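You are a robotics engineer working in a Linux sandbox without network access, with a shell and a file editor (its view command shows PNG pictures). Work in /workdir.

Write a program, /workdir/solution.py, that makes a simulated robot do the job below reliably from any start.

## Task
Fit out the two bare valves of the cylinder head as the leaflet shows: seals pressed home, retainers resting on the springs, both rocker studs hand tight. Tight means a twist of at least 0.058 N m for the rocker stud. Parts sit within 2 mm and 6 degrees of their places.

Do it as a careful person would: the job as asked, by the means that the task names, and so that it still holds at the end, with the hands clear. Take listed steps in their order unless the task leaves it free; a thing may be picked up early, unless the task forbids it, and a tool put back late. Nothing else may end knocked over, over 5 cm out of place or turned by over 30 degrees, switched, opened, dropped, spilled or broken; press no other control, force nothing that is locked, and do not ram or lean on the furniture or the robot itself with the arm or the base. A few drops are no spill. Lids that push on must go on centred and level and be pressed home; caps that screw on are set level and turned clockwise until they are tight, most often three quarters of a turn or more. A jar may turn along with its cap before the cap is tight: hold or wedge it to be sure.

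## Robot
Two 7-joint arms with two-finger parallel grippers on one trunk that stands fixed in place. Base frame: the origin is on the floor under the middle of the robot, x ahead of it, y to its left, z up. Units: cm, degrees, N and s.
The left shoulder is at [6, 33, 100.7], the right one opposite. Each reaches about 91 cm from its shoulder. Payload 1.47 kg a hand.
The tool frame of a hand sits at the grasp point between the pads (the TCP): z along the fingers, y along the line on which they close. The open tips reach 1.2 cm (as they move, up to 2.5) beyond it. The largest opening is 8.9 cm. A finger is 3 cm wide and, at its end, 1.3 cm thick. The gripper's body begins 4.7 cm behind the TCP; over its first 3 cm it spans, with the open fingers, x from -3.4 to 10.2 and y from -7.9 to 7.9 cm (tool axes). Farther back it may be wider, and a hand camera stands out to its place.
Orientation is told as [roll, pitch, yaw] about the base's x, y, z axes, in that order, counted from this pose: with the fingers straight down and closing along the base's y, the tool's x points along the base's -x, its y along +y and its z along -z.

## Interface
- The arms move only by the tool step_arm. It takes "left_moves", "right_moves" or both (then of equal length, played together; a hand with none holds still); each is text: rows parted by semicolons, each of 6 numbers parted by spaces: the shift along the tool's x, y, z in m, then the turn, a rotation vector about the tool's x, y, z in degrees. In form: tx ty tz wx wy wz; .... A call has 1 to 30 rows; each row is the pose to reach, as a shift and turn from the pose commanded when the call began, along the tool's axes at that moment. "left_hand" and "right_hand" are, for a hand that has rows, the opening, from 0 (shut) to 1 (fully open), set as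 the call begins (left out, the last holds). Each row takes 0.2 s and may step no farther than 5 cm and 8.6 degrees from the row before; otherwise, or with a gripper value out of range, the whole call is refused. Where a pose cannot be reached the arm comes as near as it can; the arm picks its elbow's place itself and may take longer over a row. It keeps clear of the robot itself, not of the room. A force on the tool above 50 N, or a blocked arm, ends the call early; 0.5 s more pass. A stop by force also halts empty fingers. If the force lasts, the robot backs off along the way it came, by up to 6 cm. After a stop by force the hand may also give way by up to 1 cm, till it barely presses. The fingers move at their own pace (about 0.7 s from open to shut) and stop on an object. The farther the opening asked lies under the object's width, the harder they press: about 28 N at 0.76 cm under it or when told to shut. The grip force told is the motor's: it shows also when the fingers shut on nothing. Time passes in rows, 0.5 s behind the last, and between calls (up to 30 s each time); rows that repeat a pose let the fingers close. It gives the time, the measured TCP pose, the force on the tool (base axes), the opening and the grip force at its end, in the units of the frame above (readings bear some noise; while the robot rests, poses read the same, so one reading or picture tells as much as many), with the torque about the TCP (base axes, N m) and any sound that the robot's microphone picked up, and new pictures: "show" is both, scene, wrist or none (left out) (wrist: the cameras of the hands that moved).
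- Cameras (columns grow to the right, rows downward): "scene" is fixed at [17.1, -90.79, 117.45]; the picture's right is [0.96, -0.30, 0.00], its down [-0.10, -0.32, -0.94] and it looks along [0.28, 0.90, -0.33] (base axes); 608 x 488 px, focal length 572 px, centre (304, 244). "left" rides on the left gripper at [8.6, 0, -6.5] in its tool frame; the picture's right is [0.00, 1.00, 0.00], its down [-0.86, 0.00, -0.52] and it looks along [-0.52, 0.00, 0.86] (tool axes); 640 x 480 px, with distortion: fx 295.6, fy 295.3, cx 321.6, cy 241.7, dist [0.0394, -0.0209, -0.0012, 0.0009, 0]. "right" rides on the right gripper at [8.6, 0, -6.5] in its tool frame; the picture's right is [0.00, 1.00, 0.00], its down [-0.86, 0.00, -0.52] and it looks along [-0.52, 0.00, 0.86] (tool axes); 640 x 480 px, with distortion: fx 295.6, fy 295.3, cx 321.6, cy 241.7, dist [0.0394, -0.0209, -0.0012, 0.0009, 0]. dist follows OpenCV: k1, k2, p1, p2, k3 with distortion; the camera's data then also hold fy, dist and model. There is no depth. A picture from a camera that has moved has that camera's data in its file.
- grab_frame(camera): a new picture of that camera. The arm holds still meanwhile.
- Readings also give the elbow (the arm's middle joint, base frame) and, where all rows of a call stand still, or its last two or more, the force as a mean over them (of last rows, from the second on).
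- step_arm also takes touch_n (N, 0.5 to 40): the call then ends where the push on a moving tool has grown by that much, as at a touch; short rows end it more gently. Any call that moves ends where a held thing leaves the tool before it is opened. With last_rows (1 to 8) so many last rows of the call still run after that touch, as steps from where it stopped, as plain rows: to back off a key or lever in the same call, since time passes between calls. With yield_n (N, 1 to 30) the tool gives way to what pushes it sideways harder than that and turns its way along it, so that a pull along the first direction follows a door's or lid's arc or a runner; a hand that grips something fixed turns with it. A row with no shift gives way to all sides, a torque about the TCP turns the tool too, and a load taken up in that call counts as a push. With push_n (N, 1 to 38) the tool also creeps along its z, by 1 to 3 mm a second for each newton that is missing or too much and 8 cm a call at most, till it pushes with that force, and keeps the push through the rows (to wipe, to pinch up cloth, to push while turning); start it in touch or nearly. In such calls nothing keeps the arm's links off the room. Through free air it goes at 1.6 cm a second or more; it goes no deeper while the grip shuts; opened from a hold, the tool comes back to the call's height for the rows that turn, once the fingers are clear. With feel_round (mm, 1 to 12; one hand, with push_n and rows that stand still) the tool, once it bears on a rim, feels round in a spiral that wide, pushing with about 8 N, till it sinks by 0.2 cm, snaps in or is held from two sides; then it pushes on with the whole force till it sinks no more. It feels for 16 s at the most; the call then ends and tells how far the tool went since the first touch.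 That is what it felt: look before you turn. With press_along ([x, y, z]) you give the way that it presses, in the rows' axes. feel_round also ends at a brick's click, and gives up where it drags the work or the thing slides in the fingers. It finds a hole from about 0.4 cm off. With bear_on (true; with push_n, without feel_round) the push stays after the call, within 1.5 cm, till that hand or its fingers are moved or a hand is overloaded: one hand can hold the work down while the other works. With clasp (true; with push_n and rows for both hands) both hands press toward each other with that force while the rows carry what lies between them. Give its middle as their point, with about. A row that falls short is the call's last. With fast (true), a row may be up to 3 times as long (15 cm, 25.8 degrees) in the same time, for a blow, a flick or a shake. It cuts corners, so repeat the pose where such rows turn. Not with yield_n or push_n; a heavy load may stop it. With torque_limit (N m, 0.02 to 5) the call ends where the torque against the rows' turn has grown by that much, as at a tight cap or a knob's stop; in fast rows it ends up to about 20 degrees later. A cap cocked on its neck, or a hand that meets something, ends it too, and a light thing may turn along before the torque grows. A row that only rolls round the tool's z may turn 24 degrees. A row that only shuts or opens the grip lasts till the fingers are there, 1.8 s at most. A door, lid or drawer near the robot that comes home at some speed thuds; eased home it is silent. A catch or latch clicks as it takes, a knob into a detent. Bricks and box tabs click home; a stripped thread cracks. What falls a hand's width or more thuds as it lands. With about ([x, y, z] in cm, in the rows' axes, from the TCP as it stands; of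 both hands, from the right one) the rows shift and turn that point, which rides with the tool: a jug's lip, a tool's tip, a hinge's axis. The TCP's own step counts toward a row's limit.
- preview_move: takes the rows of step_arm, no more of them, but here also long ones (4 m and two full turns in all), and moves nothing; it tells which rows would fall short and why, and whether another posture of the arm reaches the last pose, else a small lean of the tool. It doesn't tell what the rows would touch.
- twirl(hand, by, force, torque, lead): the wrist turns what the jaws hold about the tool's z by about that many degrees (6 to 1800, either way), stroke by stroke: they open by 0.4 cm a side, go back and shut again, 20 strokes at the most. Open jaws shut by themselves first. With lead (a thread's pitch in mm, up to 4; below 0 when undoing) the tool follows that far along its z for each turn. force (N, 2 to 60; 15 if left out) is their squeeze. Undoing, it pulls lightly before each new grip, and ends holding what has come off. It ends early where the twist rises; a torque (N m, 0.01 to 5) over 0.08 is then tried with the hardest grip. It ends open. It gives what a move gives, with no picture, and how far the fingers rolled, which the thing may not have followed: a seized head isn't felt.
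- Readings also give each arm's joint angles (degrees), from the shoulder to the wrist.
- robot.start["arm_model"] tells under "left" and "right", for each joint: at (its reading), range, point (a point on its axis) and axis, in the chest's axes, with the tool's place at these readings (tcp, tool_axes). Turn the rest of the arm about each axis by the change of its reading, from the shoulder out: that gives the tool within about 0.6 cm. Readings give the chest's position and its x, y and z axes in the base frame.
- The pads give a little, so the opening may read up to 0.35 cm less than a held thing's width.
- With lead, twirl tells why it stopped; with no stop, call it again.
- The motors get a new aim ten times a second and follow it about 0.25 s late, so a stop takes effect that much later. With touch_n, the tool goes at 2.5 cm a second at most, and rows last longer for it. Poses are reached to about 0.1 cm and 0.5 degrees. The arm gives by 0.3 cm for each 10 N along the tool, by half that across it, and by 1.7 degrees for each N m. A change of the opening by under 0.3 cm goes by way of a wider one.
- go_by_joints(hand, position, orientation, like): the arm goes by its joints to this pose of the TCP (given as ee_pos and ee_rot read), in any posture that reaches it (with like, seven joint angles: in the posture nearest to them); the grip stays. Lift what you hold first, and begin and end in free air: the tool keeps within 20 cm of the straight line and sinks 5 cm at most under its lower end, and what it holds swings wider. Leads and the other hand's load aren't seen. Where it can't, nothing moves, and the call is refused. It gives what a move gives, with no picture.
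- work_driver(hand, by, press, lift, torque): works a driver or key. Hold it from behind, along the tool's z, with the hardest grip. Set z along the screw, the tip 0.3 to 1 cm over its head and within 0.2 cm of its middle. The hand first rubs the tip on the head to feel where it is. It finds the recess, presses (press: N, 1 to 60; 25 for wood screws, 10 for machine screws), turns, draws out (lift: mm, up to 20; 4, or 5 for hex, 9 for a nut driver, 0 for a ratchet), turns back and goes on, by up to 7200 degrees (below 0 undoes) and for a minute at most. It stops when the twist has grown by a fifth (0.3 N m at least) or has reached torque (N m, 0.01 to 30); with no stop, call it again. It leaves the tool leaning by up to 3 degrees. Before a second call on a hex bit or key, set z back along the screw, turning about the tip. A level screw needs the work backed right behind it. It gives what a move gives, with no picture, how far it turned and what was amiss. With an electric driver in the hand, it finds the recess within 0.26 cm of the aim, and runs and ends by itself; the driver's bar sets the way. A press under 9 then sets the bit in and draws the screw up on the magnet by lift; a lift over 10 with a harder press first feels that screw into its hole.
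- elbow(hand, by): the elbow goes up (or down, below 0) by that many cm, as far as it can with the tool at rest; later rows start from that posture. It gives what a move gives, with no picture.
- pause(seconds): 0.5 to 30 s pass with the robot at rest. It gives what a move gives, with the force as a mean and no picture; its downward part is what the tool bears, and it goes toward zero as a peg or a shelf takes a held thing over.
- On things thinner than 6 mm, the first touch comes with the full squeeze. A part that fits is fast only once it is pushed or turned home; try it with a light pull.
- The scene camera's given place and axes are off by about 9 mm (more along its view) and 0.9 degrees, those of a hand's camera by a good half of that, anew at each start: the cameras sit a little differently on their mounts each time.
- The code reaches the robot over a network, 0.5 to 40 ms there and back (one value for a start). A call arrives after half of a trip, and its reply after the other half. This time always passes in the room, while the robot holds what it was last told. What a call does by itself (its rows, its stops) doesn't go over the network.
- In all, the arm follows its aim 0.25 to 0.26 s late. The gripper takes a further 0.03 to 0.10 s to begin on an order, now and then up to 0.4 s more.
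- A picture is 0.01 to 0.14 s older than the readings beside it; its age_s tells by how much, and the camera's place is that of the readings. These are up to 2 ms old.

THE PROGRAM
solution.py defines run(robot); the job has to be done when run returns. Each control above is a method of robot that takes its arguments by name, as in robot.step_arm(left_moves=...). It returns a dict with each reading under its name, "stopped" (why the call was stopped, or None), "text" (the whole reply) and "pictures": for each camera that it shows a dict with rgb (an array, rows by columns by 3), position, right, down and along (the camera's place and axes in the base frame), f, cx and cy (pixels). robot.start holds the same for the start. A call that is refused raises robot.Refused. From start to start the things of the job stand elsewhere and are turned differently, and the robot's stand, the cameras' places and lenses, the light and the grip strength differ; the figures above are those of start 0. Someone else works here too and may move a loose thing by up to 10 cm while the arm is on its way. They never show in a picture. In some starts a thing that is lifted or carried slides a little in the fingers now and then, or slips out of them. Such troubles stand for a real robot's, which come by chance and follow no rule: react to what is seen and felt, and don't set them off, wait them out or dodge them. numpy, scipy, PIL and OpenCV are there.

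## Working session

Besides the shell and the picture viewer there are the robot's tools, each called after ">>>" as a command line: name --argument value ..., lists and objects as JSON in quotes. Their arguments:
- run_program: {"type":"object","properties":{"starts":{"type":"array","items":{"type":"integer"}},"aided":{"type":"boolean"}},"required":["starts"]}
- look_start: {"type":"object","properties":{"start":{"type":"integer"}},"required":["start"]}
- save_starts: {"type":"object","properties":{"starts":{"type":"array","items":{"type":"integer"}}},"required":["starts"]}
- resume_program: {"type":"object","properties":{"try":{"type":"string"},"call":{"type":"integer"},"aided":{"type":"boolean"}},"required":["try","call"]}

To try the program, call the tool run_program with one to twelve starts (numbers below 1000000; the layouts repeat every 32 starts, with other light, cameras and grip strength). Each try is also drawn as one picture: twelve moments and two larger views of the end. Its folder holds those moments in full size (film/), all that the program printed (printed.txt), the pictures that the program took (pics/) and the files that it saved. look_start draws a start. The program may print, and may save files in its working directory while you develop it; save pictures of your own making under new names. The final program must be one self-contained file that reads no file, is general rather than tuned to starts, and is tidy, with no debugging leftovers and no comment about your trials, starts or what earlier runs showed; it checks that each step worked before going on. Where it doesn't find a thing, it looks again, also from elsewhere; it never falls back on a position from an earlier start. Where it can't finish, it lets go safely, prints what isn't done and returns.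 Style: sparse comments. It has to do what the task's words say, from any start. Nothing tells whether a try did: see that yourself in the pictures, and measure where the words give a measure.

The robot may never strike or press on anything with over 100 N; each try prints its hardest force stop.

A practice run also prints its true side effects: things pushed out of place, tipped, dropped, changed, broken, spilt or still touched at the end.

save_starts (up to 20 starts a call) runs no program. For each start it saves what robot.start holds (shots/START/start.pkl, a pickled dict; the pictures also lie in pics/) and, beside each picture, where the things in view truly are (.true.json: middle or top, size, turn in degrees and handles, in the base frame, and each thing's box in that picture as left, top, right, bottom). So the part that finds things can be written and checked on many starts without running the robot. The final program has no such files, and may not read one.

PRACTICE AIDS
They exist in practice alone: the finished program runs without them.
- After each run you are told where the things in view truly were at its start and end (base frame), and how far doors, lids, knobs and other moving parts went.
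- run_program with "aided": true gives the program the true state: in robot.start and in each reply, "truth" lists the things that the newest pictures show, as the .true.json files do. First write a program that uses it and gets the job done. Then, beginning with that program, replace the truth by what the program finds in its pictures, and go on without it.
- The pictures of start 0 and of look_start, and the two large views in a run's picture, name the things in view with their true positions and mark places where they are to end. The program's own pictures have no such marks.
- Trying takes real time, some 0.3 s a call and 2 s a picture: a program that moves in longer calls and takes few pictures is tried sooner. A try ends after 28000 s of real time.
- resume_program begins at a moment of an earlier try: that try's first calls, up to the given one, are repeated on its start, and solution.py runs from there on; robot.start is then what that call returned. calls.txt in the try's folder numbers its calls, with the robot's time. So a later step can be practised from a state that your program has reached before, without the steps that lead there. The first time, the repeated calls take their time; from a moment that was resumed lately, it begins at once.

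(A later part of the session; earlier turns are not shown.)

>>> run_program --starts '[261,271,280,282,287,265,300,311,270,291]' --aided true

```text
start 261: the program ran to its end; ended at 955 s after 440 calls; force stops 0; side effects: none; picture: runs/033_start261/film.png
truly, at the start (base frame, cm): brass spring seat middle [43.5, 27.2, 76.0], turned 90.0 degrees; black valve spring middle [50.3, 33.1, 75.5], turned -60.0 degrees; silver spring retainer middle [43.5, 1.1, 75.8], turned 90.0 degrees; brass spring seat middle [42.7, 20.5, 75.6], turned 85.0 degrees; black valve spring middle [35.4, -9.4, 74.5], turned 93.0 degrees; silver spring retainer middle [43.5, -3.5, 75.8], turned 90.0 degrees; red spring shim middle [43.5, 32.0, 75.7], turned 90.0 degrees; black guide plate middle [44.7, -16.3, 76.4], turned -91.0 degrees; blue stem seal middle [51.4, 6.6, 73.7], turned -85.0 degrees; rocker stud middle [35.0, -1.8, 75.9], turned -3.0 degrees; blue stem seal middle [37.3, 5.9, 73.7], turned -103.0 degrees; rocker stud middle [36.0, -18.0, 75.9], turned -62.0 degrees
truly, at the end (base frame, cm): black valve spring middle [60.5, 14.0, 87.1], turned 175.0 degrees; silver spring retainer middle [60.5, 9.2, 89.4], turned 118.0 degrees; brass spring seat middle [60.5, 9.2, 84.6], turned -134.0 degrees; black valve spring middle [60.6, 9.2, 86.9], turned 75.0 degrees; silver spring retainer middle [60.5, 13.9, 89.5], turned 120.0 degrees; black guide plate middle [66.2, 11.6, 87.0], turned -90.0 degrees; blue stem seal middle [60.5, 14.0, 86.0], turned -10.0 degrees; rocker stud middle [65.1, 14.0, 88.2], turned 119.0 degrees; rocker stud middle [65.1, 9.2, 88.2], turned 59.0 degrees; black cover nut middle [55.7, -62.3, 82.7], turned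 -90.0 degrees; black cover nut middle [59.2, -62.3, 82.7], turned -90.0 degrees; white mailer right front ear middle [39.3, 69.7, 73.1], turned to -0.0 degrees (shut 90.0, open 0.0); gold pump cover middle [57.5, -58.0, 81.4], turned -90.0 degrees; black cover nut middle [57.5, -53.4, 82.7], turned -90.0 degrees; white mailer right outer wall middle [47.5, 68.5, 73.1], turned to -0.0 degrees (shut 90.0, open 0.0); white mailer right wall top middle [47.5, 65.0, 73.1], turned to -0.0 degrees (shut 90.0, open 0.0)
truly, parts that move: white mailer right front ear turns from 90 (shut) to 0 (open) degrees: -0 at the start, -0 to -0 on the way, -0 at the end; white mailer right inner wall turns from 90 (shut) to 0 (open) degrees: -0 at the start, -0 to -0 on the way, -0 at the end; white mailer right wall top turns from 90 (shut) to 0 (open) degrees: -0 at the start, -0 to -0 on the way, -0 at the end; white mailer right outer wall turns from 90 (shut) to 0 (open) degrees: -0 at the start, -0 to -0 on the way, -0 at the end
the spring slipped from the fingers

start 271: the program ran to its end; ended at 943 s after 441 calls; force stops 0; side effects: none; picture: runs/033_start271/film.png
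truly, at the start (base frame, cm): brass spring seat middle [38.5, 12.2, 76.0], turned 90.0 degrees; black valve spring middle [29.5, -23.0, 75.5], turned -78.0 degrees; silver spring retainer middle [38.7, -11.8, 75.1], turned 90.0 degrees; brass spring seat middle [39.3, 4.0, 75.3], turned 91.0 degrees; black valve spring middle [43.2, -24.5, 75.5], turned 68.0 degrees; silver spring retainer middle [38.5, -18.5, 75.8], turned 90.0 degrees; red spring shim middle [38.5, 17.0, 75.7], turned 90.0 degrees; black guide plate middle [39.3, -32.2, 76.4], turned -90.0 degrees; blue stem seal middle [29.7, 10.9, 73.7], turned 124.0 degrees; rocker stud middle [31.5, -14.9, 75.9], turned 140.0 degrees; blue stem seal middle [47.7, -1.4, 74.1], turned -66.0 degrees; rocker stud middle [43.7, -12.3, 75.9], turned -117.0 degrees; valve gear leaflet middle [83.1, -8.4, 98.3], turned -90.0 degrees
truly, at the end (base frame, cm): brass spring seat middle [55.5, -5.8, 84.6], turned 119.0 degrees; black valve spring middle [55.5, -1.0, 87.1], turned -128.0 degrees; silver spring retainer middle [55.5, -1.1, 89.5], turned 102.0 degrees; brass spring seat middle [55.6, -1.0, 84.7], turned 50.0 degrees; black valve spring middle [55.5, -5.9, 86.9], turned -161.0 degrees; silver spring retainer middle [55.5, -5.8, 89.4], turned 130.0 degrees; black guide plate middle [61.2, -3.4, 87.0], turned -89.0 degrees; blue stem seal middle [55.5, -1.0, 86.0], turned 73.0 degrees; rocker stud middle [60.1, -1.0, 88.2], turned -158.0 degrees; rocker stud middle [60.1, -5.8, 88.2], turned -107.0 degrees; black cover nut middle [52.5, -68.4, 82.7], turned -90.0 degrees; black cover nut middle [50.8, -77.3, 82.7], turned -90.0 degrees; gold pump cover middle [52.5, -72.9, 81.4], turned -90.0 degrees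; black cover nut middle [54.3, -77.3, 82.7], turned -90.0 degrees; blue gear housing middle [52.5, -72.9, 79.2], turned -90.0 degrees; white mailer front wall middle [34.2, 65.0, 73.1], turned to 0.0 degrees (shut 90.0, open 0.0)
truly, parts that move: white mailer front wall turns from 90 (shut) to 0 (open) degrees: 0 at the start, 0 to 0 on the way, 0 at the end; white mailer left front ear turns from 90 (shut) to 0 (open) degrees: -0 at the start, -0 to -0 on the way, -0 at the end; white mailer left outer wall turns from 90 (shut) to 0 (open) degrees: -0 at the start, -0 to -0 on the way, -0 at the end; white mailer right inner wall turns from 90 (shut) to 0 (open) degrees: -0 at the start, -0 to -0 on the way, -0 at the end; white mailer right outer wall turns from 90 (shut) to 0 (open) degrees: -0 at the start, -0 to -0 on the way, -0 at the end; white mailer right front ear turns from 90 (shut) to 0 (open) degrees: -0 at the start, -0 to -0 on the way, -0 at the end; white mailer right wall top turns from 90 (shut) to 0 (open) degrees: -0 at the start, -0 to -0 on the way, -0 at the end

start 280: the program ran to its end; ended at 1293 s after 555 calls; force stops 0; side effects: none; picture: runs/033_start280/film.png
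truly, at the start (base frame, cm): brass spring seat middle [43.5, 27.2, 76.0], turned 90.0 degrees; black valve spring middle [38.1, 16.2, 75.5], turned -119.0 degrees; silver spring retainer middle [43.5, 1.1, 75.8], turned 90.0 degrees; brass spring seat middle [43.5, 22.6, 76.0], turned 90.0 degrees; black valve spring middle [38.1, -10.3, 75.5], turned -51.0 degrees; silver spring retainer middle [43.9, -9.1, 75.1], turned 83.0 degrees; red spring shim middle [43.5, 32.0, 75.7], turned 90.0 degrees; black guide plate middle [44.4, -17.8, 76.4], turned -92.0 degrees; blue stem seal middle [38.4, 9.6, 73.7], turned -136.0 degrees; rocker stud middle [40.7, -24.1, 75.9], turned -101.0 degrees; blue stem seal middle [51.4, -2.6, 73.7], turned -118.0 degrees; rocker stud middle [47.3, 15.3, 75.9], turned -50.0 degrees
truly, at the end (base frame, cm): brass spring seat middle [60.5, 9.2, 84.6], turned 52.0 degrees; black valve spring middle [60.5, 9.3, 86.9], turned -9.0 degrees; silver spring retainer middle [60.5, 13.9, 89.5], turned 81.0 degrees; black valve spring middle [60.5, 13.9, 87.1], turned 30.0 degrees; silver spring retainer middle [60.5, 9.2, 89.4], turned 135.0 degrees; black guide plate middle [66.2, 11.6, 87.0], turned -91.0 degrees; blue stem seal middle [60.5, 9.2, 86.0], turned 86.0 degrees; rocker stud middle [65.1, 14.0, 88.2], turned 20.0 degrees; blue stem seal middle [60.5, 14.0, 86.0], turned -66.0 degrees; rocker stud middle [65.1, 9.2, 88.2], turned 45.0 degrees; white mailer right front ear middle [39.3, 69.7, 73.1], turned to -0.0 degrees (shut 90.0, open 0.0); white mailer right outer wall middle [47.5, 68.5, 73.1], turned to -0.0 degrees (shut 90.0, open 0.0); white mailer right wall top middle [47.5, 65.0, 73.1], turned to -0.0 degrees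 (shut 90.0, open 0.0); white mailer right inner wall middle [47.5, 61.6, 73.1], turned to -0.0 degrees (shut 90.0, open 0.0); scrap tray middle [47.5, -77.0, 74.4], turned -90.0 degrees; white mailer front wall middle [39.2, 80.0, 73.1], turned to 0.0 degrees (shut 90.0, open 0.0)
truly, parts that move: white mailer right front ear turns from 90 (shut) to 0 (open) degrees: -0 at the start, -0 to -0 on the way, -0 at the end; white mailer right outer wall turns from 90 (shut) to 0 (open) degrees: -0 at the start, -0 to -0 on the way, -0 at the end; white mailer right wall top turns from 90 (shut) to 0 (open) degrees: -0 at the start, -0 to -0 on the way, -0 at the end; white mailer right inner wall turns from 90 (shut) to 0 (open) degrees: -0 at the start, -0 to -0 on the way, -0 at the end; white mailer front wall turns from 90 (shut) to 0 (open) degrees: 0 at the start, 0 to 0 on the way, 0 at the end
the fingers met something on their way to the seal
the seal slipped from the fingers
the retainer slipped from the fingers
the retainer slipped from the fingers

start 282: the program ran to its end; ended at 920 s after 423 calls; force stops 0; side effects: none; picture: runs/033_start282/film.png
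truly, at the start (base frame, cm): brass spring seat middle [43.5, 7.2, 76.0], turned 90.0 degrees; black valve spring middle [36.9, -1.2, 75.5], turned 101.0 degrees; silver spring retainer middle [43.6, -17.2, 75.4], turned 87.0 degrees; brass spring seat middle [43.6, 0.0, 75.7], turned 87.0 degrees; black valve spring middle [50.1, 14.4, 75.5], turned 3.0 degrees; silver spring retainer middle [43.5, -23.5, 75.8], turned 90.0 degrees; red spring shim middle [43.5, 12.0, 75.7], turned 90.0 degrees; black guide plate middle [44.3, -37.2, 76.4], turned -90.0 degrees; blue stem seal middle [38.8, -10.7, 73.7], turned -82.0 degrees; rocker stud middle [35.3, -28.5, 75.9], turned 157.0 degrees; blue stem seal middle [52.6, -11.9, 73.9], turned -69.0 degrees; rocker stud middle [48.2, -13.4, 75.9], turned 92.0 degrees
truly, at the end (base frame, cm): brass spring seat middle [60.5, -10.8, 84.6], turned 120.0 degrees; black valve spring middle [60.5, -10.8, 86.9], turned 91.0 degrees; silver spring retainer middle [60.6, -6.0, 89.5], turned -14.0 degrees; brass spring seat middle [60.5, -6.0, 84.7], turned 98.0 degrees; black valve spring middle [60.6, -6.1, 87.1], turned -128.0 degrees; silver spring retainer middle [60.5, -10.8, 89.4], turned -150.0 degrees; red spring shim middle [60.5, -6.0, 84.3], turned 111.0 degrees; black guide plate middle [66.2, -8.5, 87.0], turned -90.0 degrees; blue stem seal middle [60.5, -6.0, 86.0], turned -120.0 degrees; rocker stud middle [65.1, -6.0, 88.2], turned -139.0 degrees; blue stem seal middle [60.5, -10.8, 86.0], turned -64.0 degrees; rocker stud middle [65.1, -10.8, 88.2], turned 120.0 degrees; white mailer left front ear middle [39.3, 70.3, 73.1], turned to -0.0 degrees (shut 90.0, open 0.0); white mailer front wall middle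 [39.2, 60.0, 73.1], turned to 0.0 degrees (shut 90.0, open 0.0); black cover nut middle [55.8, -82.3, 82.7], turned -90.0 degrees; gold pump cover middle [57.5, -77.9, 81.4], turned -90.0 degrees
truly, parts that move: white mailer left front ear turns from 90 (shut) to 0 (open) degrees: -0 at the start, -0 to -0 on the way, -0 at the end; white mailer front wall turns from 90 (shut) to 0 (open) degrees: 0 at the start, 0 to 0 on the way, 0 at the end; white mailer left outer wall turns from 90 (shut) to 0 (open) degrees: -0 at the start, -0 to -0 on the way, -0 at the end; white mailer right inner wall turns from 90 (shut) to 0 (open) degrees: -0 at the start, -0 to -0 on the way, -0 at the end; white mailer right wall top turns from 90 (shut) to 0 (open) degrees: -0 at the start, -0 to -0 on the way, -0 at the end; white mailer right outer wall turns from 90 (shut) to 0 (open) degrees: -0 at the start, -0 to -0 on the way, -0 at the end; white mailer right front ear turns from 90 (shut) to 0 (open) degrees: -0 at the start, -0 to -0 on the way, -0 at the end

start 287: the program ran to its end; ended at 1388 s after 547 calls; force stops 0; side effects: none; picture: runs/033_start287/film.png
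truly, at the start (base frame, cm): brass spring seat middle [33.5, 12.2, 76.0], turned 90.0 degrees; black valve spring middle [39.7, -0.8, 74.5], turned -88.0 degrees; silver spring retainer middle [33.5, -11.3, 75.2], turned 84.0 degrees; brass spring seat middle [34.2, 5.4, 75.6], turned 97.0 degrees; black valve spring middle [26.6, -20.7, 75.5], turned -34.0 degrees; silver spring retainer middle [33.5, -18.5, 75.8], turned 90.0 degrees; red spring shim middle [33.5, 17.0, 75.7], turned 90.0 degrees; black guide plate middle [34.5, -31.1, 76.4], turned -70.0 degrees; blue stem seal middle [38.0, -22.3, 73.7], turned -6.0 degrees; rocker stud middle [27.2, -11.6, 75.9], turned -55.0 degrees; blue stem seal middle [37.9, -26.2, 73.9], turned 60.0 degrees; rocker stud middle [28.1, -41.5, 75.9], turned -63.0 degrees; green stem seal box middle [52.5, 42.5, 73.9], turned -95.0 degrees; white mailer right inner wall middle [37.5, 46.6, 73.1], turned to -0.0 degrees (shut 90.0, open 0.0); white mailer right wall top middle [37.5, 50.0, 73.1], turned to -0.0 degrees (shut 90.0, open 0.0); valve gear leaflet middle [78.9, -9.0, 98.3], turned -90.0 degrees
truly, at the end (base frame, cm): black valve spring middle [50.5, -5.8, 86.9], turned 163.0 degrees; silver spring retainer middle [33.5, -11.3, 75.2], turned 84.0 degrees; black valve spring middle [50.4, -1.1, 87.1], turned -15.0 degrees; silver spring retainer middle [33.5, -18.5, 75.8], turned 90.0 degrees; black guide plate middle [56.2, -3.5, 87.0], turned -90.0 degrees; rocker stud middle [55.1, -1.0, 88.2], turned -84.0 degrees; blue stem seal middle [50.5, -5.8, 86.0], turned 137.0 degrees; rocker stud middle [55.1, -5.8, 88.2], turned -12.0 degrees; black cover nut middle [47.5, -68.4, 82.7], turned -90.0 degrees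; black cover nut middle [45.7, -77.3, 82.7], turned -90.0 degrees; gold pump cover middle [47.5, -73.0, 81.4], turned -90.0 degrees; black cover nut middle [49.2, -77.3, 82.7], turned -90.0 degrees; blue gear housing middle [47.5, -73.0, 79.2], turned -90.0 degrees; yellow nut driver middle [54.5, -57.0, 80.4], turned -90.0 degrees; white mailer middle [37.5, 65.0, 73.1], turned -90.0 degrees; white mailer back wall middle [45.8, 65.0, 73.1], turned to -0.0 degrees (shut 90.0, open 0.0)
truly, parts that move: white mailer right inner wall turns from 90 (shut) to 0 (open) degrees: -0 at the start, -0 to -0 on the way, -0 at the end; white mailer right wall top turns from 90 (shut) to 0 (open) degrees: -0 at the start, -0 to -0 on the way, -0 at the end; white mailer back wall turns from 90 (shut) to 0 (open) degrees: -0 at the start, -0 to -0 on the way, -0 at the end; white mailer front wall turns from 90 (shut) to 0 (open) degrees: 0 at the start, 0 to 0 on the way, 0 at the end; white mailer left outer wall turns from 90 (shut) to 0 (open) degrees: -0 at the start, -0 to -0 on the way, -0 at the end; white mailer right outer wall turns from 90 (shut) to 0 (open) degrees: -0 at the start, -0 to -0 on the way, -0 at the end
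the seal is not where it was
the right spring is not in its place
not done: fit the right seal, fit the right spring, fit the left retainer, fit the right retainer

start 265: the program ran to its end; ended at 1083 s after 481 calls; force stops 0; side effects: none; picture: runs/033_start265/film.png
truly, at the start (base frame, cm): brass spring seat middle [38.5, 12.2, 76.0], turned 90.0 degrees; black valve spring middle [47.6, 20.6, 75.5], turned -80.0 degrees; silver spring retainer middle [38.6, -12.2, 75.4], turned 96.0 degrees; brass spring seat middle [38.5, 7.6, 76.0], turned 90.0 degrees; black valve spring middle [44.3, -0.4, 74.6], turned -93.0 degrees; silver spring retainer middle [38.5, -18.5, 75.8], turned 90.0 degrees; red spring shim middle [38.5, 17.0, 75.7], turned 90.0 degrees; black guide plate middle [39.3, -32.2, 76.4], turned -90.0 degrees; blue stem seal middle [34.0, 6.1, 73.7], turned 80.0 degrees; rocker stud middle [33.8, -19.1, 75.9], turned -34.0 degrees; blue stem seal middle [34.3, -0.1, 73.7], turned -162.0 degrees; rocker stud middle [33.8, -12.9, 75.9], turned 159.0 degrees; green stem seal box middle [57.5, 42.5, 73.9], turned -95.0 degrees
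truly, at the end (base frame, cm): brass spring seat middle [55.4, -5.8, 84.6], turned 118.0 degrees; black valve spring middle [55.5, -1.0, 87.1], turned 130.0 degrees; silver spring retainer middle [55.5, -1.1, 89.5], turned 114.0 degrees; brass spring seat middle [55.6, -1.0, 84.7], turned 116.0 degrees; black valve spring middle [55.4, -5.8, 86.9], turned 178.0 degrees; silver spring retainer middle [55.4, -5.8, 89.4], turned 69.0 degrees; black guide plate middle [61.2, -3.4, 87.0], turned -90.0 degrees; blue stem seal middle [55.5, -5.8, 86.0], turned 115.0 degrees; rocker stud middle [60.1, -5.8, 88.2], turned 110.0 degrees; blue stem seal middle [55.5, -1.0, 86.0], turned 158.0 degrees; rocker stud middle [60.1, -1.0, 88.2], turned -138.0 degrees; black cover nut middle [52.5, -68.4, 82.7], turned -90.0 degrees; black cover nut middle [50.8, -77.3, 82.7], turned -90.0 degrees; gold pump cover middle [52.5, -72.9, 81.4], turned -90.0 degrees; blue gear housing middle [52.5, -72.9, 79.2], turned -90.0 degrees; white mailer front wall middle [34.2, 65.0, 73.1], turned to 0.0 degrees (shut 90.0, open 0.0)
truly, parts that move: white mailer back wall turns from 90 (shut) to 0 (open) degrees: -0 at the start, -0 to -0 on the way, -0 at the end; white mailer right front ear turns from 90 (shut) to 0 (open) degrees: -0 at the start, -0 to -0 on the way, -0 at the end; white mailer right outer wall turns from 90 (shut) to 0 (open) degrees: -0 at the start, -0 to -0 on the way, -0 at the end; white mailer right inner wall turns from 90 (shut) to 0 (open) degrees: -0 at the start, -0 to -0 on the way, -0 at the end; white mailer left outer wall turns from 90 (shut) to 0 (open) degrees: -0 at the start, -0 to -0 on the way, -0 at the end; white mailer left wall top turns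 from 90 (shut) to 0 (open) degrees: -0 at the start, -0 to -0 on the way, -0 at the end; white mailer front wall turns from 90 (shut) to 0 (open) degrees: 0 at the start, 0 to 0 on the way, 0 at the end; white mailer left front ear turns from 90 (shut) to 0 (open) degrees: -0 at the start, -0 to -0 on the way, -0 at the end
a stud is not where it was
the spring slipped from the fingers

start 300: the program ran to its end; ended at 870 s after 428 calls; force stops 0; side effects: none; picture: runs/033_start300/film.png
truly, at the start (base frame, cm): brass spring seat middle [38.5, 22.2, 76.0], turned 90.0 degrees; black valve spring middle [31.3, 26.5, 75.5], turned 57.0 degrees; silver spring retainer middle [38.5, -3.9, 75.8], turned 90.0 degrees; brass spring seat middle [38.5, 11.8, 75.5], turned 112.0 degrees; black valve spring middle [31.9, 7.2, 75.5], turned 49.0 degrees; silver spring retainer middle [37.9, -10.4, 75.1], turned 88.0 degrees; red spring shim middle [38.5, 27.0, 75.7], turned 90.0 degrees; black guide plate middle [39.3, -22.2, 76.4], turned -90.0 degrees; blue stem seal middle [46.1, 0.2, 73.7], turned 123.0 degrees; rocker stud middle [45.4, 2.0, 73.8], turned 89.0 degrees; blue stem seal middle [44.1, -17.2, 73.7], turned -87.0 degrees; rocker stud middle [39.3, -30.4, 75.9], turned 138.0 degrees; valve gear leaflet middle [82.6, 0.3, 98.3], turned -90.0 degrees
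truly, at the end (base frame, cm): brass spring seat middle [55.5, 4.2, 84.6], turned 60.0 degrees; black valve spring middle [55.5, 4.2, 86.9], turned -43.0 degrees; silver spring retainer middle [55.6, 8.9, 89.5], turned 79.0 degrees; brass spring seat middle [55.5, 9.0, 84.7], turned 90.0 degrees; black valve spring middle [55.5, 8.9, 87.1], turned 120.0 degrees; silver spring retainer middle [55.5, 4.3, 89.4], turned 100.0 degrees; black guide plate middle [61.3, 6.6, 87.0], turned -90.0 degrees; blue stem seal middle [55.5, 4.2, 86.0], turned -93.0 degrees; rocker stud middle [60.1, 4.2, 88.2], turned -74.0 degrees; blue stem seal middle [55.5, 9.0, 86.0], turned -16.0 degrees; rocker stud middle [60.1, 9.0, 88.2], turned -142.0 degrees; black cover nut middle [50.7, -67.3, 82.7], turned -90.0 degrees; gold pump cover middle [52.5, -63.0, 81.4], turned -90.0 degrees; blue gear housing middle [52.5, -63.0, 79.2], turned -90.0 degrees; white mailer right front ear middle [34.3, 64.7, 73.1], turned to -0.0 degrees (shut 90.0, open 0.0); white mailer right outer wall middle [42.5, 63.5, 73.1], turned to -0.0 degrees (shut 90.0, open 0.0)
truly, parts that move: white mailer right front ear turns from 90 (shut) to 0 (open) degrees: -0 at the start, -0 to -0 on the way, -0 at the end; white mailer right outer wall turns from 90 (shut) to 0 (open) degrees: -0 at the start, -0 to -0 on the way, -0 at the end; white mailer right wall top turns from 90 (shut) to 0 (open) degrees: -0 at the start, -0 to -0 on the way, -0 at the end; white mailer front wall turns from 90 (shut) to 0 (open) degrees: 0 at the start, 0 to 0 on the way, 0 at the end; white mailer right inner wall turns from 90 (shut) to 0 (open) degrees: -0 at the start, -0 to -0 on the way, -0 at the end

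start 311: the program ran to its end; ended at 1035 s after 471 calls; force stops 1, the hardest at 50 N; side effects: none; picture: runs/033_start311/film.png
truly, at the start (base frame, cm): brass spring seat middle [48.5, 27.2, 76.0], turned 90.0 degrees; black valve spring middle [39.3, 8.1, 75.5], turned 69.0 degrees; silver spring retainer middle [48.5, 1.1, 75.8], turned 90.0 degrees; brass spring seat middle [48.5, 22.6, 76.0], turned 90.0 degrees; black valve spring middle [42.6, -10.2, 75.5], turned -156.0 degrees; silver spring retainer middle [48.5, -3.5, 75.8], turned 90.0 degrees; red spring shim middle [48.5, 32.0, 75.7], turned 90.0 degrees; black guide plate middle [49.2, -16.7, 76.4], turned -80.0 degrees; blue stem seal middle [52.3, 7.8, 73.9], turned -89.0 degrees; rocker stud middle [41.5, 13.2, 73.8], turned 79.0 degrees; blue stem seal middle [38.6, 21.7, 73.7], turned 136.0 degrees; rocker stud middle [41.3, -20.6, 75.9], turned 12.0 degrees; white mailer right inner wall middle [52.5, 61.6, 73.1], turned to -0.0 degrees (shut 90.0, open 0.0); white mailer right wall top middle [52.5, 65.0, 73.1], turned to -0.0 degrees (shut 90.0, open 0.0)
truly, at the end (base frame, cm): brass spring seat middle [65.5, 9.2, 84.6], turned 59.0 degrees; black valve spring middle [65.5, 9.2, 86.9], turned -173.0 degrees; silver spring retainer middle [65.5, 13.9, 89.5], turned 150.0 degrees; black valve spring middle [65.5, 13.9, 87.1], turned -80.0 degrees; silver spring retainer middle [65.5, 9.1, 89.4], turned 119.0 degrees; black guide plate middle [71.1, 11.6, 87.0], turned -90.0 degrees; blue stem seal middle [65.5, 9.2, 86.1], turned -8.0 degrees; rocker stud middle [70.1, 9.2, 88.2], turned -156.0 degrees; blue stem seal middle [65.5, 14.0, 86.0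], turned 86.0 degrees; rocker stud middle [70.1, 14.0, 88.2], turned -166.0 degrees; white mailer right front ear middle [44.3, 69.8, 73.1], turned to -0.0 degrees (shut 90.0, open 0.0); white mailer front wall middle [44.2, 80.0, 73.1], turned to 0.0 degrees (shut 90.0, open 0.0); white mailer right outer wall middle [52.5, 68.5, 73.1], turned to -0.0 degrees (shut 90.0, open 0.0); white mailer right wall top middle [52.5, 65.0, 73.1], turned to -0.0 degrees (shut 90.0, open 0.0); white mailer right inner wall middle [52.5, 61.6, 73.1], turned to -0.0 degrees (shut 90.0, open 0.0); gold pump cover middle [62.5, -57.9, 81.4], turned -90.0 degrees
truly, parts that move: white mailer right inner wall turns from 90 (shut) to 0 (open) degrees: -0 at the start, -0 to -0 on the way, -0 at the end; white mailer right wall top turns from 90 (shut) to 0 (open) degrees: -0 at the start, -0 to -0 on the way, -0 at the end; white mailer right front ear turns from 90 (shut) to 0 (open) degrees: -0 at the start, -0 to -0 on the way, -0 at the end; white mailer right outer wall turns from 90 (shut) to 0 (open) degrees: -0 at the start, -0 to -0 on the way, -0 at the end; white mailer front wall turns from 90 (shut) to 0 (open) degrees: 0 at the start, 0 to 0 on the way, 0 at the end
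the fingers missed the spring
the retainer slipped from the fingers

start 270: the program ran to its end; ended at 956 s after 483 calls; force stops 0; side effects: none; picture: runs/033_start270/film.png
truly, at the start (base frame, cm): brass spring seat middle [53.5, 12.2, 76.0], turned 90.0 degrees; black valve spring middle [46.6, -5.8, 74.5], turned -90.0 degrees; silver spring retainer middle [53.5, -13.9, 75.8], turned 90.0 degrees; brass spring seat middle [53.5, 7.6, 76.0], turned 90.0 degrees; black valve spring middle [47.5, -17.9, 75.5], turned -166.0 degrees; silver spring retainer middle [53.5, -18.5, 75.8], turned 90.0 degrees; red spring shim middle [53.5, 17.0, 75.7], turned 90.0 degrees; black guide plate middle [54.3, -32.2, 76.4], turned -90.0 degrees; blue stem seal middle [45.8, -24.2, 73.7], turned -96.0 degrees; rocker stud middle [47.4, -37.9, 75.9], turned 137.0 degrees; blue stem seal middle [59.4, -0.7, 73.7], turned -139.0 degrees; rocker stud middle [58.0, -15.8, 75.9], turned 174.0 degrees
truly, at the end (base frame, cm): brass spring seat middle [70.5, -5.7, 84.6], turned 128.0 degrees; black valve spring middle [70.5, -5.7, 86.9], turned -153.0 degrees; silver spring retainer middle [70.5, -1.0, 89.5], turned 120.0 degrees; brass spring seat middle [70.6, -1.0, 84.7], turned 80.0 degrees; black valve spring middle [70.6, -1.0, 87.1], turned 175.0 degrees; silver spring retainer middle [70.5, -5.7, 89.4], turned 69.0 degrees; black guide plate middle [76.2, -3.4, 87.0], turned -90.0 degrees; blue stem seal middle [70.5, -5.8, 86.0], turned -127.0 degrees; rocker stud middle [75.1, -1.0, 88.2], turned -166.0 degrees; rocker stud middle [75.1, -5.8, 88.2], turned -101.0 degrees; white mailer front wall middle [49.2, 65.0, 73.1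], turned to 0.0 degrees (shut 90.0, open 0.0); white mailer left front ear middle [49.3, 75.3, 73.1], turned to -0.0 degrees (shut 90.0, open 0.0); white mailer right front ear middle [49.3, 54.8, 73.1], turned to -0.0 degrees (shut 90.0, open 0.0); white mailer middle [57.5, 65.0, 73.1], turned -90.0 degrees; white mailer left outer wall middle [57.5, 76.5, 73.1], turned to -0.0 degrees (shut 90.0, open 0.0); white mailer right outer wall middle [57.5, 53.5, 73.1], turned to -0.0 degrees (shut 90.0, open 0.0)
truly, parts that move: white mailer front wall turns from 90 (shut) to 0 (open) degrees: 0 at the start, 0 to 0 on the way, 0 at the end; white mailer left front ear turns from 90 (shut) to 0 (open) degrees: -0 at the start, -0 to -0 on the way, -0 at the end; white mailer right front ear turns from 90 (shut) to 0 (open) degrees: -0 at the start, -0 to -0 on the way, -0 at the end; white mailer right inner wall turns from 90 (shut) to 0 (open) degrees: -0 at the start, -0 to -0 on the way, -0 at the end; white mailer right outer wall turns from 90 (shut) to 0 (open) degrees: -0 at the start, -0 to -0 on the way, -0 at the end; white mailer left outer wall turns from 90 (shut) to 0 (open) degrees: -0 at the start, -0 to -0 on the way, -0 at the end

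start 291: the program ran to its end; ended at 665 s after 219 calls; force stops 0; side effects: head stud on the floor; picture: runs/033_start291/film.png
truly, at the start (base frame, cm): brass spring seat middle [43.5, 22.2, 76.0], turned 90.0 degrees; black valve spring middle [39.6, 32.8, 75.5], turned 160.0 degrees; silver spring retainer middle [43.5, -3.9, 75.8], turned 90.0 degrees; brass spring seat middle [43.5, 17.6, 76.0], turned 90.0 degrees; black valve spring middle [36.7, 19.1, 75.5], turned -174.0 degrees; silver spring retainer middle [43.5, -8.5, 75.8], turned 90.0 degrees; red spring shim middle [43.5, 27.0, 75.7], turned 90.0 degrees; black guide plate middle [44.3, -22.2, 76.4], turned -90.0 degrees; blue stem seal middle [35.5, 4.5, 73.7], turned 23.0 degrees; rocker stud middle [35.9, 10.7, 73.8], turned 101.0 degrees; blue stem seal middle [34.6, 28.6, 73.7], turned 107.0 degrees; rocker stud middle [50.1, -26.0, 75.9], turned -16.0 degrees; valve gear leaflet middle [89.0, 0.9, 98.3], turned -89.0 degrees
truly, at the end (base frame, cm): brass spring seat middle [60.4, 4.2, 84.6], turned 73.0 degrees; black valve spring middle [39.6, 32.8, 75.5], turned 160.0 degrees; silver spring retainer middle [43.5, -3.9, 75.8], turned 90.0 degrees; brass spring seat middle [60.5, 8.9, 84.7], turned 60.0 degrees; black valve spring middle [36.7, 19.1, 75.5], turned -174.0 degrees; silver spring retainer middle [43.5, -8.5, 75.8], turned 90.0 degrees; red spring shim middle [60.5, 8.9, 84.3], turned 110.0 degrees; black guide plate middle [66.3, 6.6, 87.0], turned -90.0 degrees; blue stem seal middle [35.5, 4.5, 73.7], turned 23.0 degrees; rocker stud middle [15.8, 22.5, 0.8], turned -91.0 degrees; blue stem seal middle [34.6, 28.6, 73.7], turned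 107.0 degrees; rocker stud middle [65.1, 9.0, 89.3], turned -36.0 degrees; black cover nut middle [55.7, -67.3, 82.7], turned -90.0 degrees; black cover nut middle [57.5, -58.4, 82.7], turned -90.0 degrees; black cover nut middle [59.2, -67.3, 82.7], turned -90.0 degrees; gold pump cover middle [57.5, -63.0, 81.4], turned -90.0 degrees
truly, parts that move: white mailer right front ear turns from 90 (shut) to 0 (open) degrees: -0 at the start, -0 to -0 on the way, -0 at the end; white mailer front wall turns from 90 (shut) to 0 (open) degrees: 0 at the start, 0 to 0 on the way, 0 at the end; white mailer right outer wall turns from 90 (shut) to 0 (open) degrees: -0 at the start, -0 to -0 on the way, -0 at the end; white mailer right wall top turns from 90 (shut) to 0 (open) degrees: -0 at the start, -0 to -0 on the way, -0 at the end; white mailer right inner wall turns from 90 (shut) to 0 (open) degrees: -0 at the start, -0 to -0 on the way, -0 at the end; white mailer right back ear turns from 90 (shut) to 0 (open) degrees: 0 at the start, 0 to 0 on the way, 0 at the end
the stud slipped from the fingers
the stud is not where it was
there is no way to take the stud
no stud is in sight
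the stud is not where it was
there is no way to take the stud
not done: fit the right stud, screw in the left stud, screw in the right stud, tighten the left stud, tighten the right stud, fit the left seal, fit the right seal, fit the left spring, fit the right spring, fit the left retainer, fit the right retainer
```

```bash
cd /workdir; ls; ls -d runs/033* 2>/dev/null | head; cat dv.sh sm.sh
```

```text
__pycache__
an1.py
bak
build.py
cache.py
cams3.pkl
cases
data.py
dev.py
devtail.py
dim.py
dv.sh
e1.py
e2.py
ed.py
fa.py
fk.py
g2.py
geo.py
gs.py
hx.py
hx2.py
j7.py
j8.py
lay.py
lg.py
main.py
mk30.py
mk31.py
mk32.py
mont.py
o0.pkl
o1.pkl
o1.txt
o2.txt
ov.py
p1.py
p2.py
pdim.py
pics
rect.py
runs
sfm.py
shots
show.py
showv.py
sl.py
sm.sh
solution.py
src
start0
sub.py
t1.py
t10.py
t11.py
t12.py
t13.py
t14.py
t15.py
t16.py
t2.py
t20.py
t21.py
t22.py
t23.py
t24.py
t25.py
t26.py
t27.py
t28.py
t3.py
t30.py
t31.py
t32.py
t33.py
t34.py
t35.py
t36.py
t37.py
t38.py
t39.py
t4.py
t40.py
t41.py
t42.py
t43.py
t44.py
t45.py
t46.py
t47.py
t5.py
t6.py
t7.py
t8.py
t9.py
ty.py
ty2.py
v
wrap.py
x1.py
x2.py
x3.py
x4.py
x5.py
x6.py
x7.py
runs/033_start261
runs/033_start265
runs/033_start270
runs/033_start271
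runs/033_start280
runs/033_start282
runs/033_start287
runs/033_start291
runs/033_start300
runs/033_start311
#!/bin/bash
# dv.sh run [grep -v pattern]
for d in /workdir/runs/$1; do echo "#### $d"; sed -e 's/as was asked; the commanded pose now lies on/T/; s/ank and bears again, or is held from two side/SANK/; s/\[ */[/g; s/  */ /g; s/ \]/]/g; s/\b0\././g' $d/dev.txt | grep -v -E "${2:-ZZZZ}" | cut -c1-170; done
#!/bin/bash
# short summary of runs
./dv.sh "$1" | grep -E "^####|!!|SLID|SKIP|unwind|REST|end real|Error${2:+|$2}" | cut -c1-150
```

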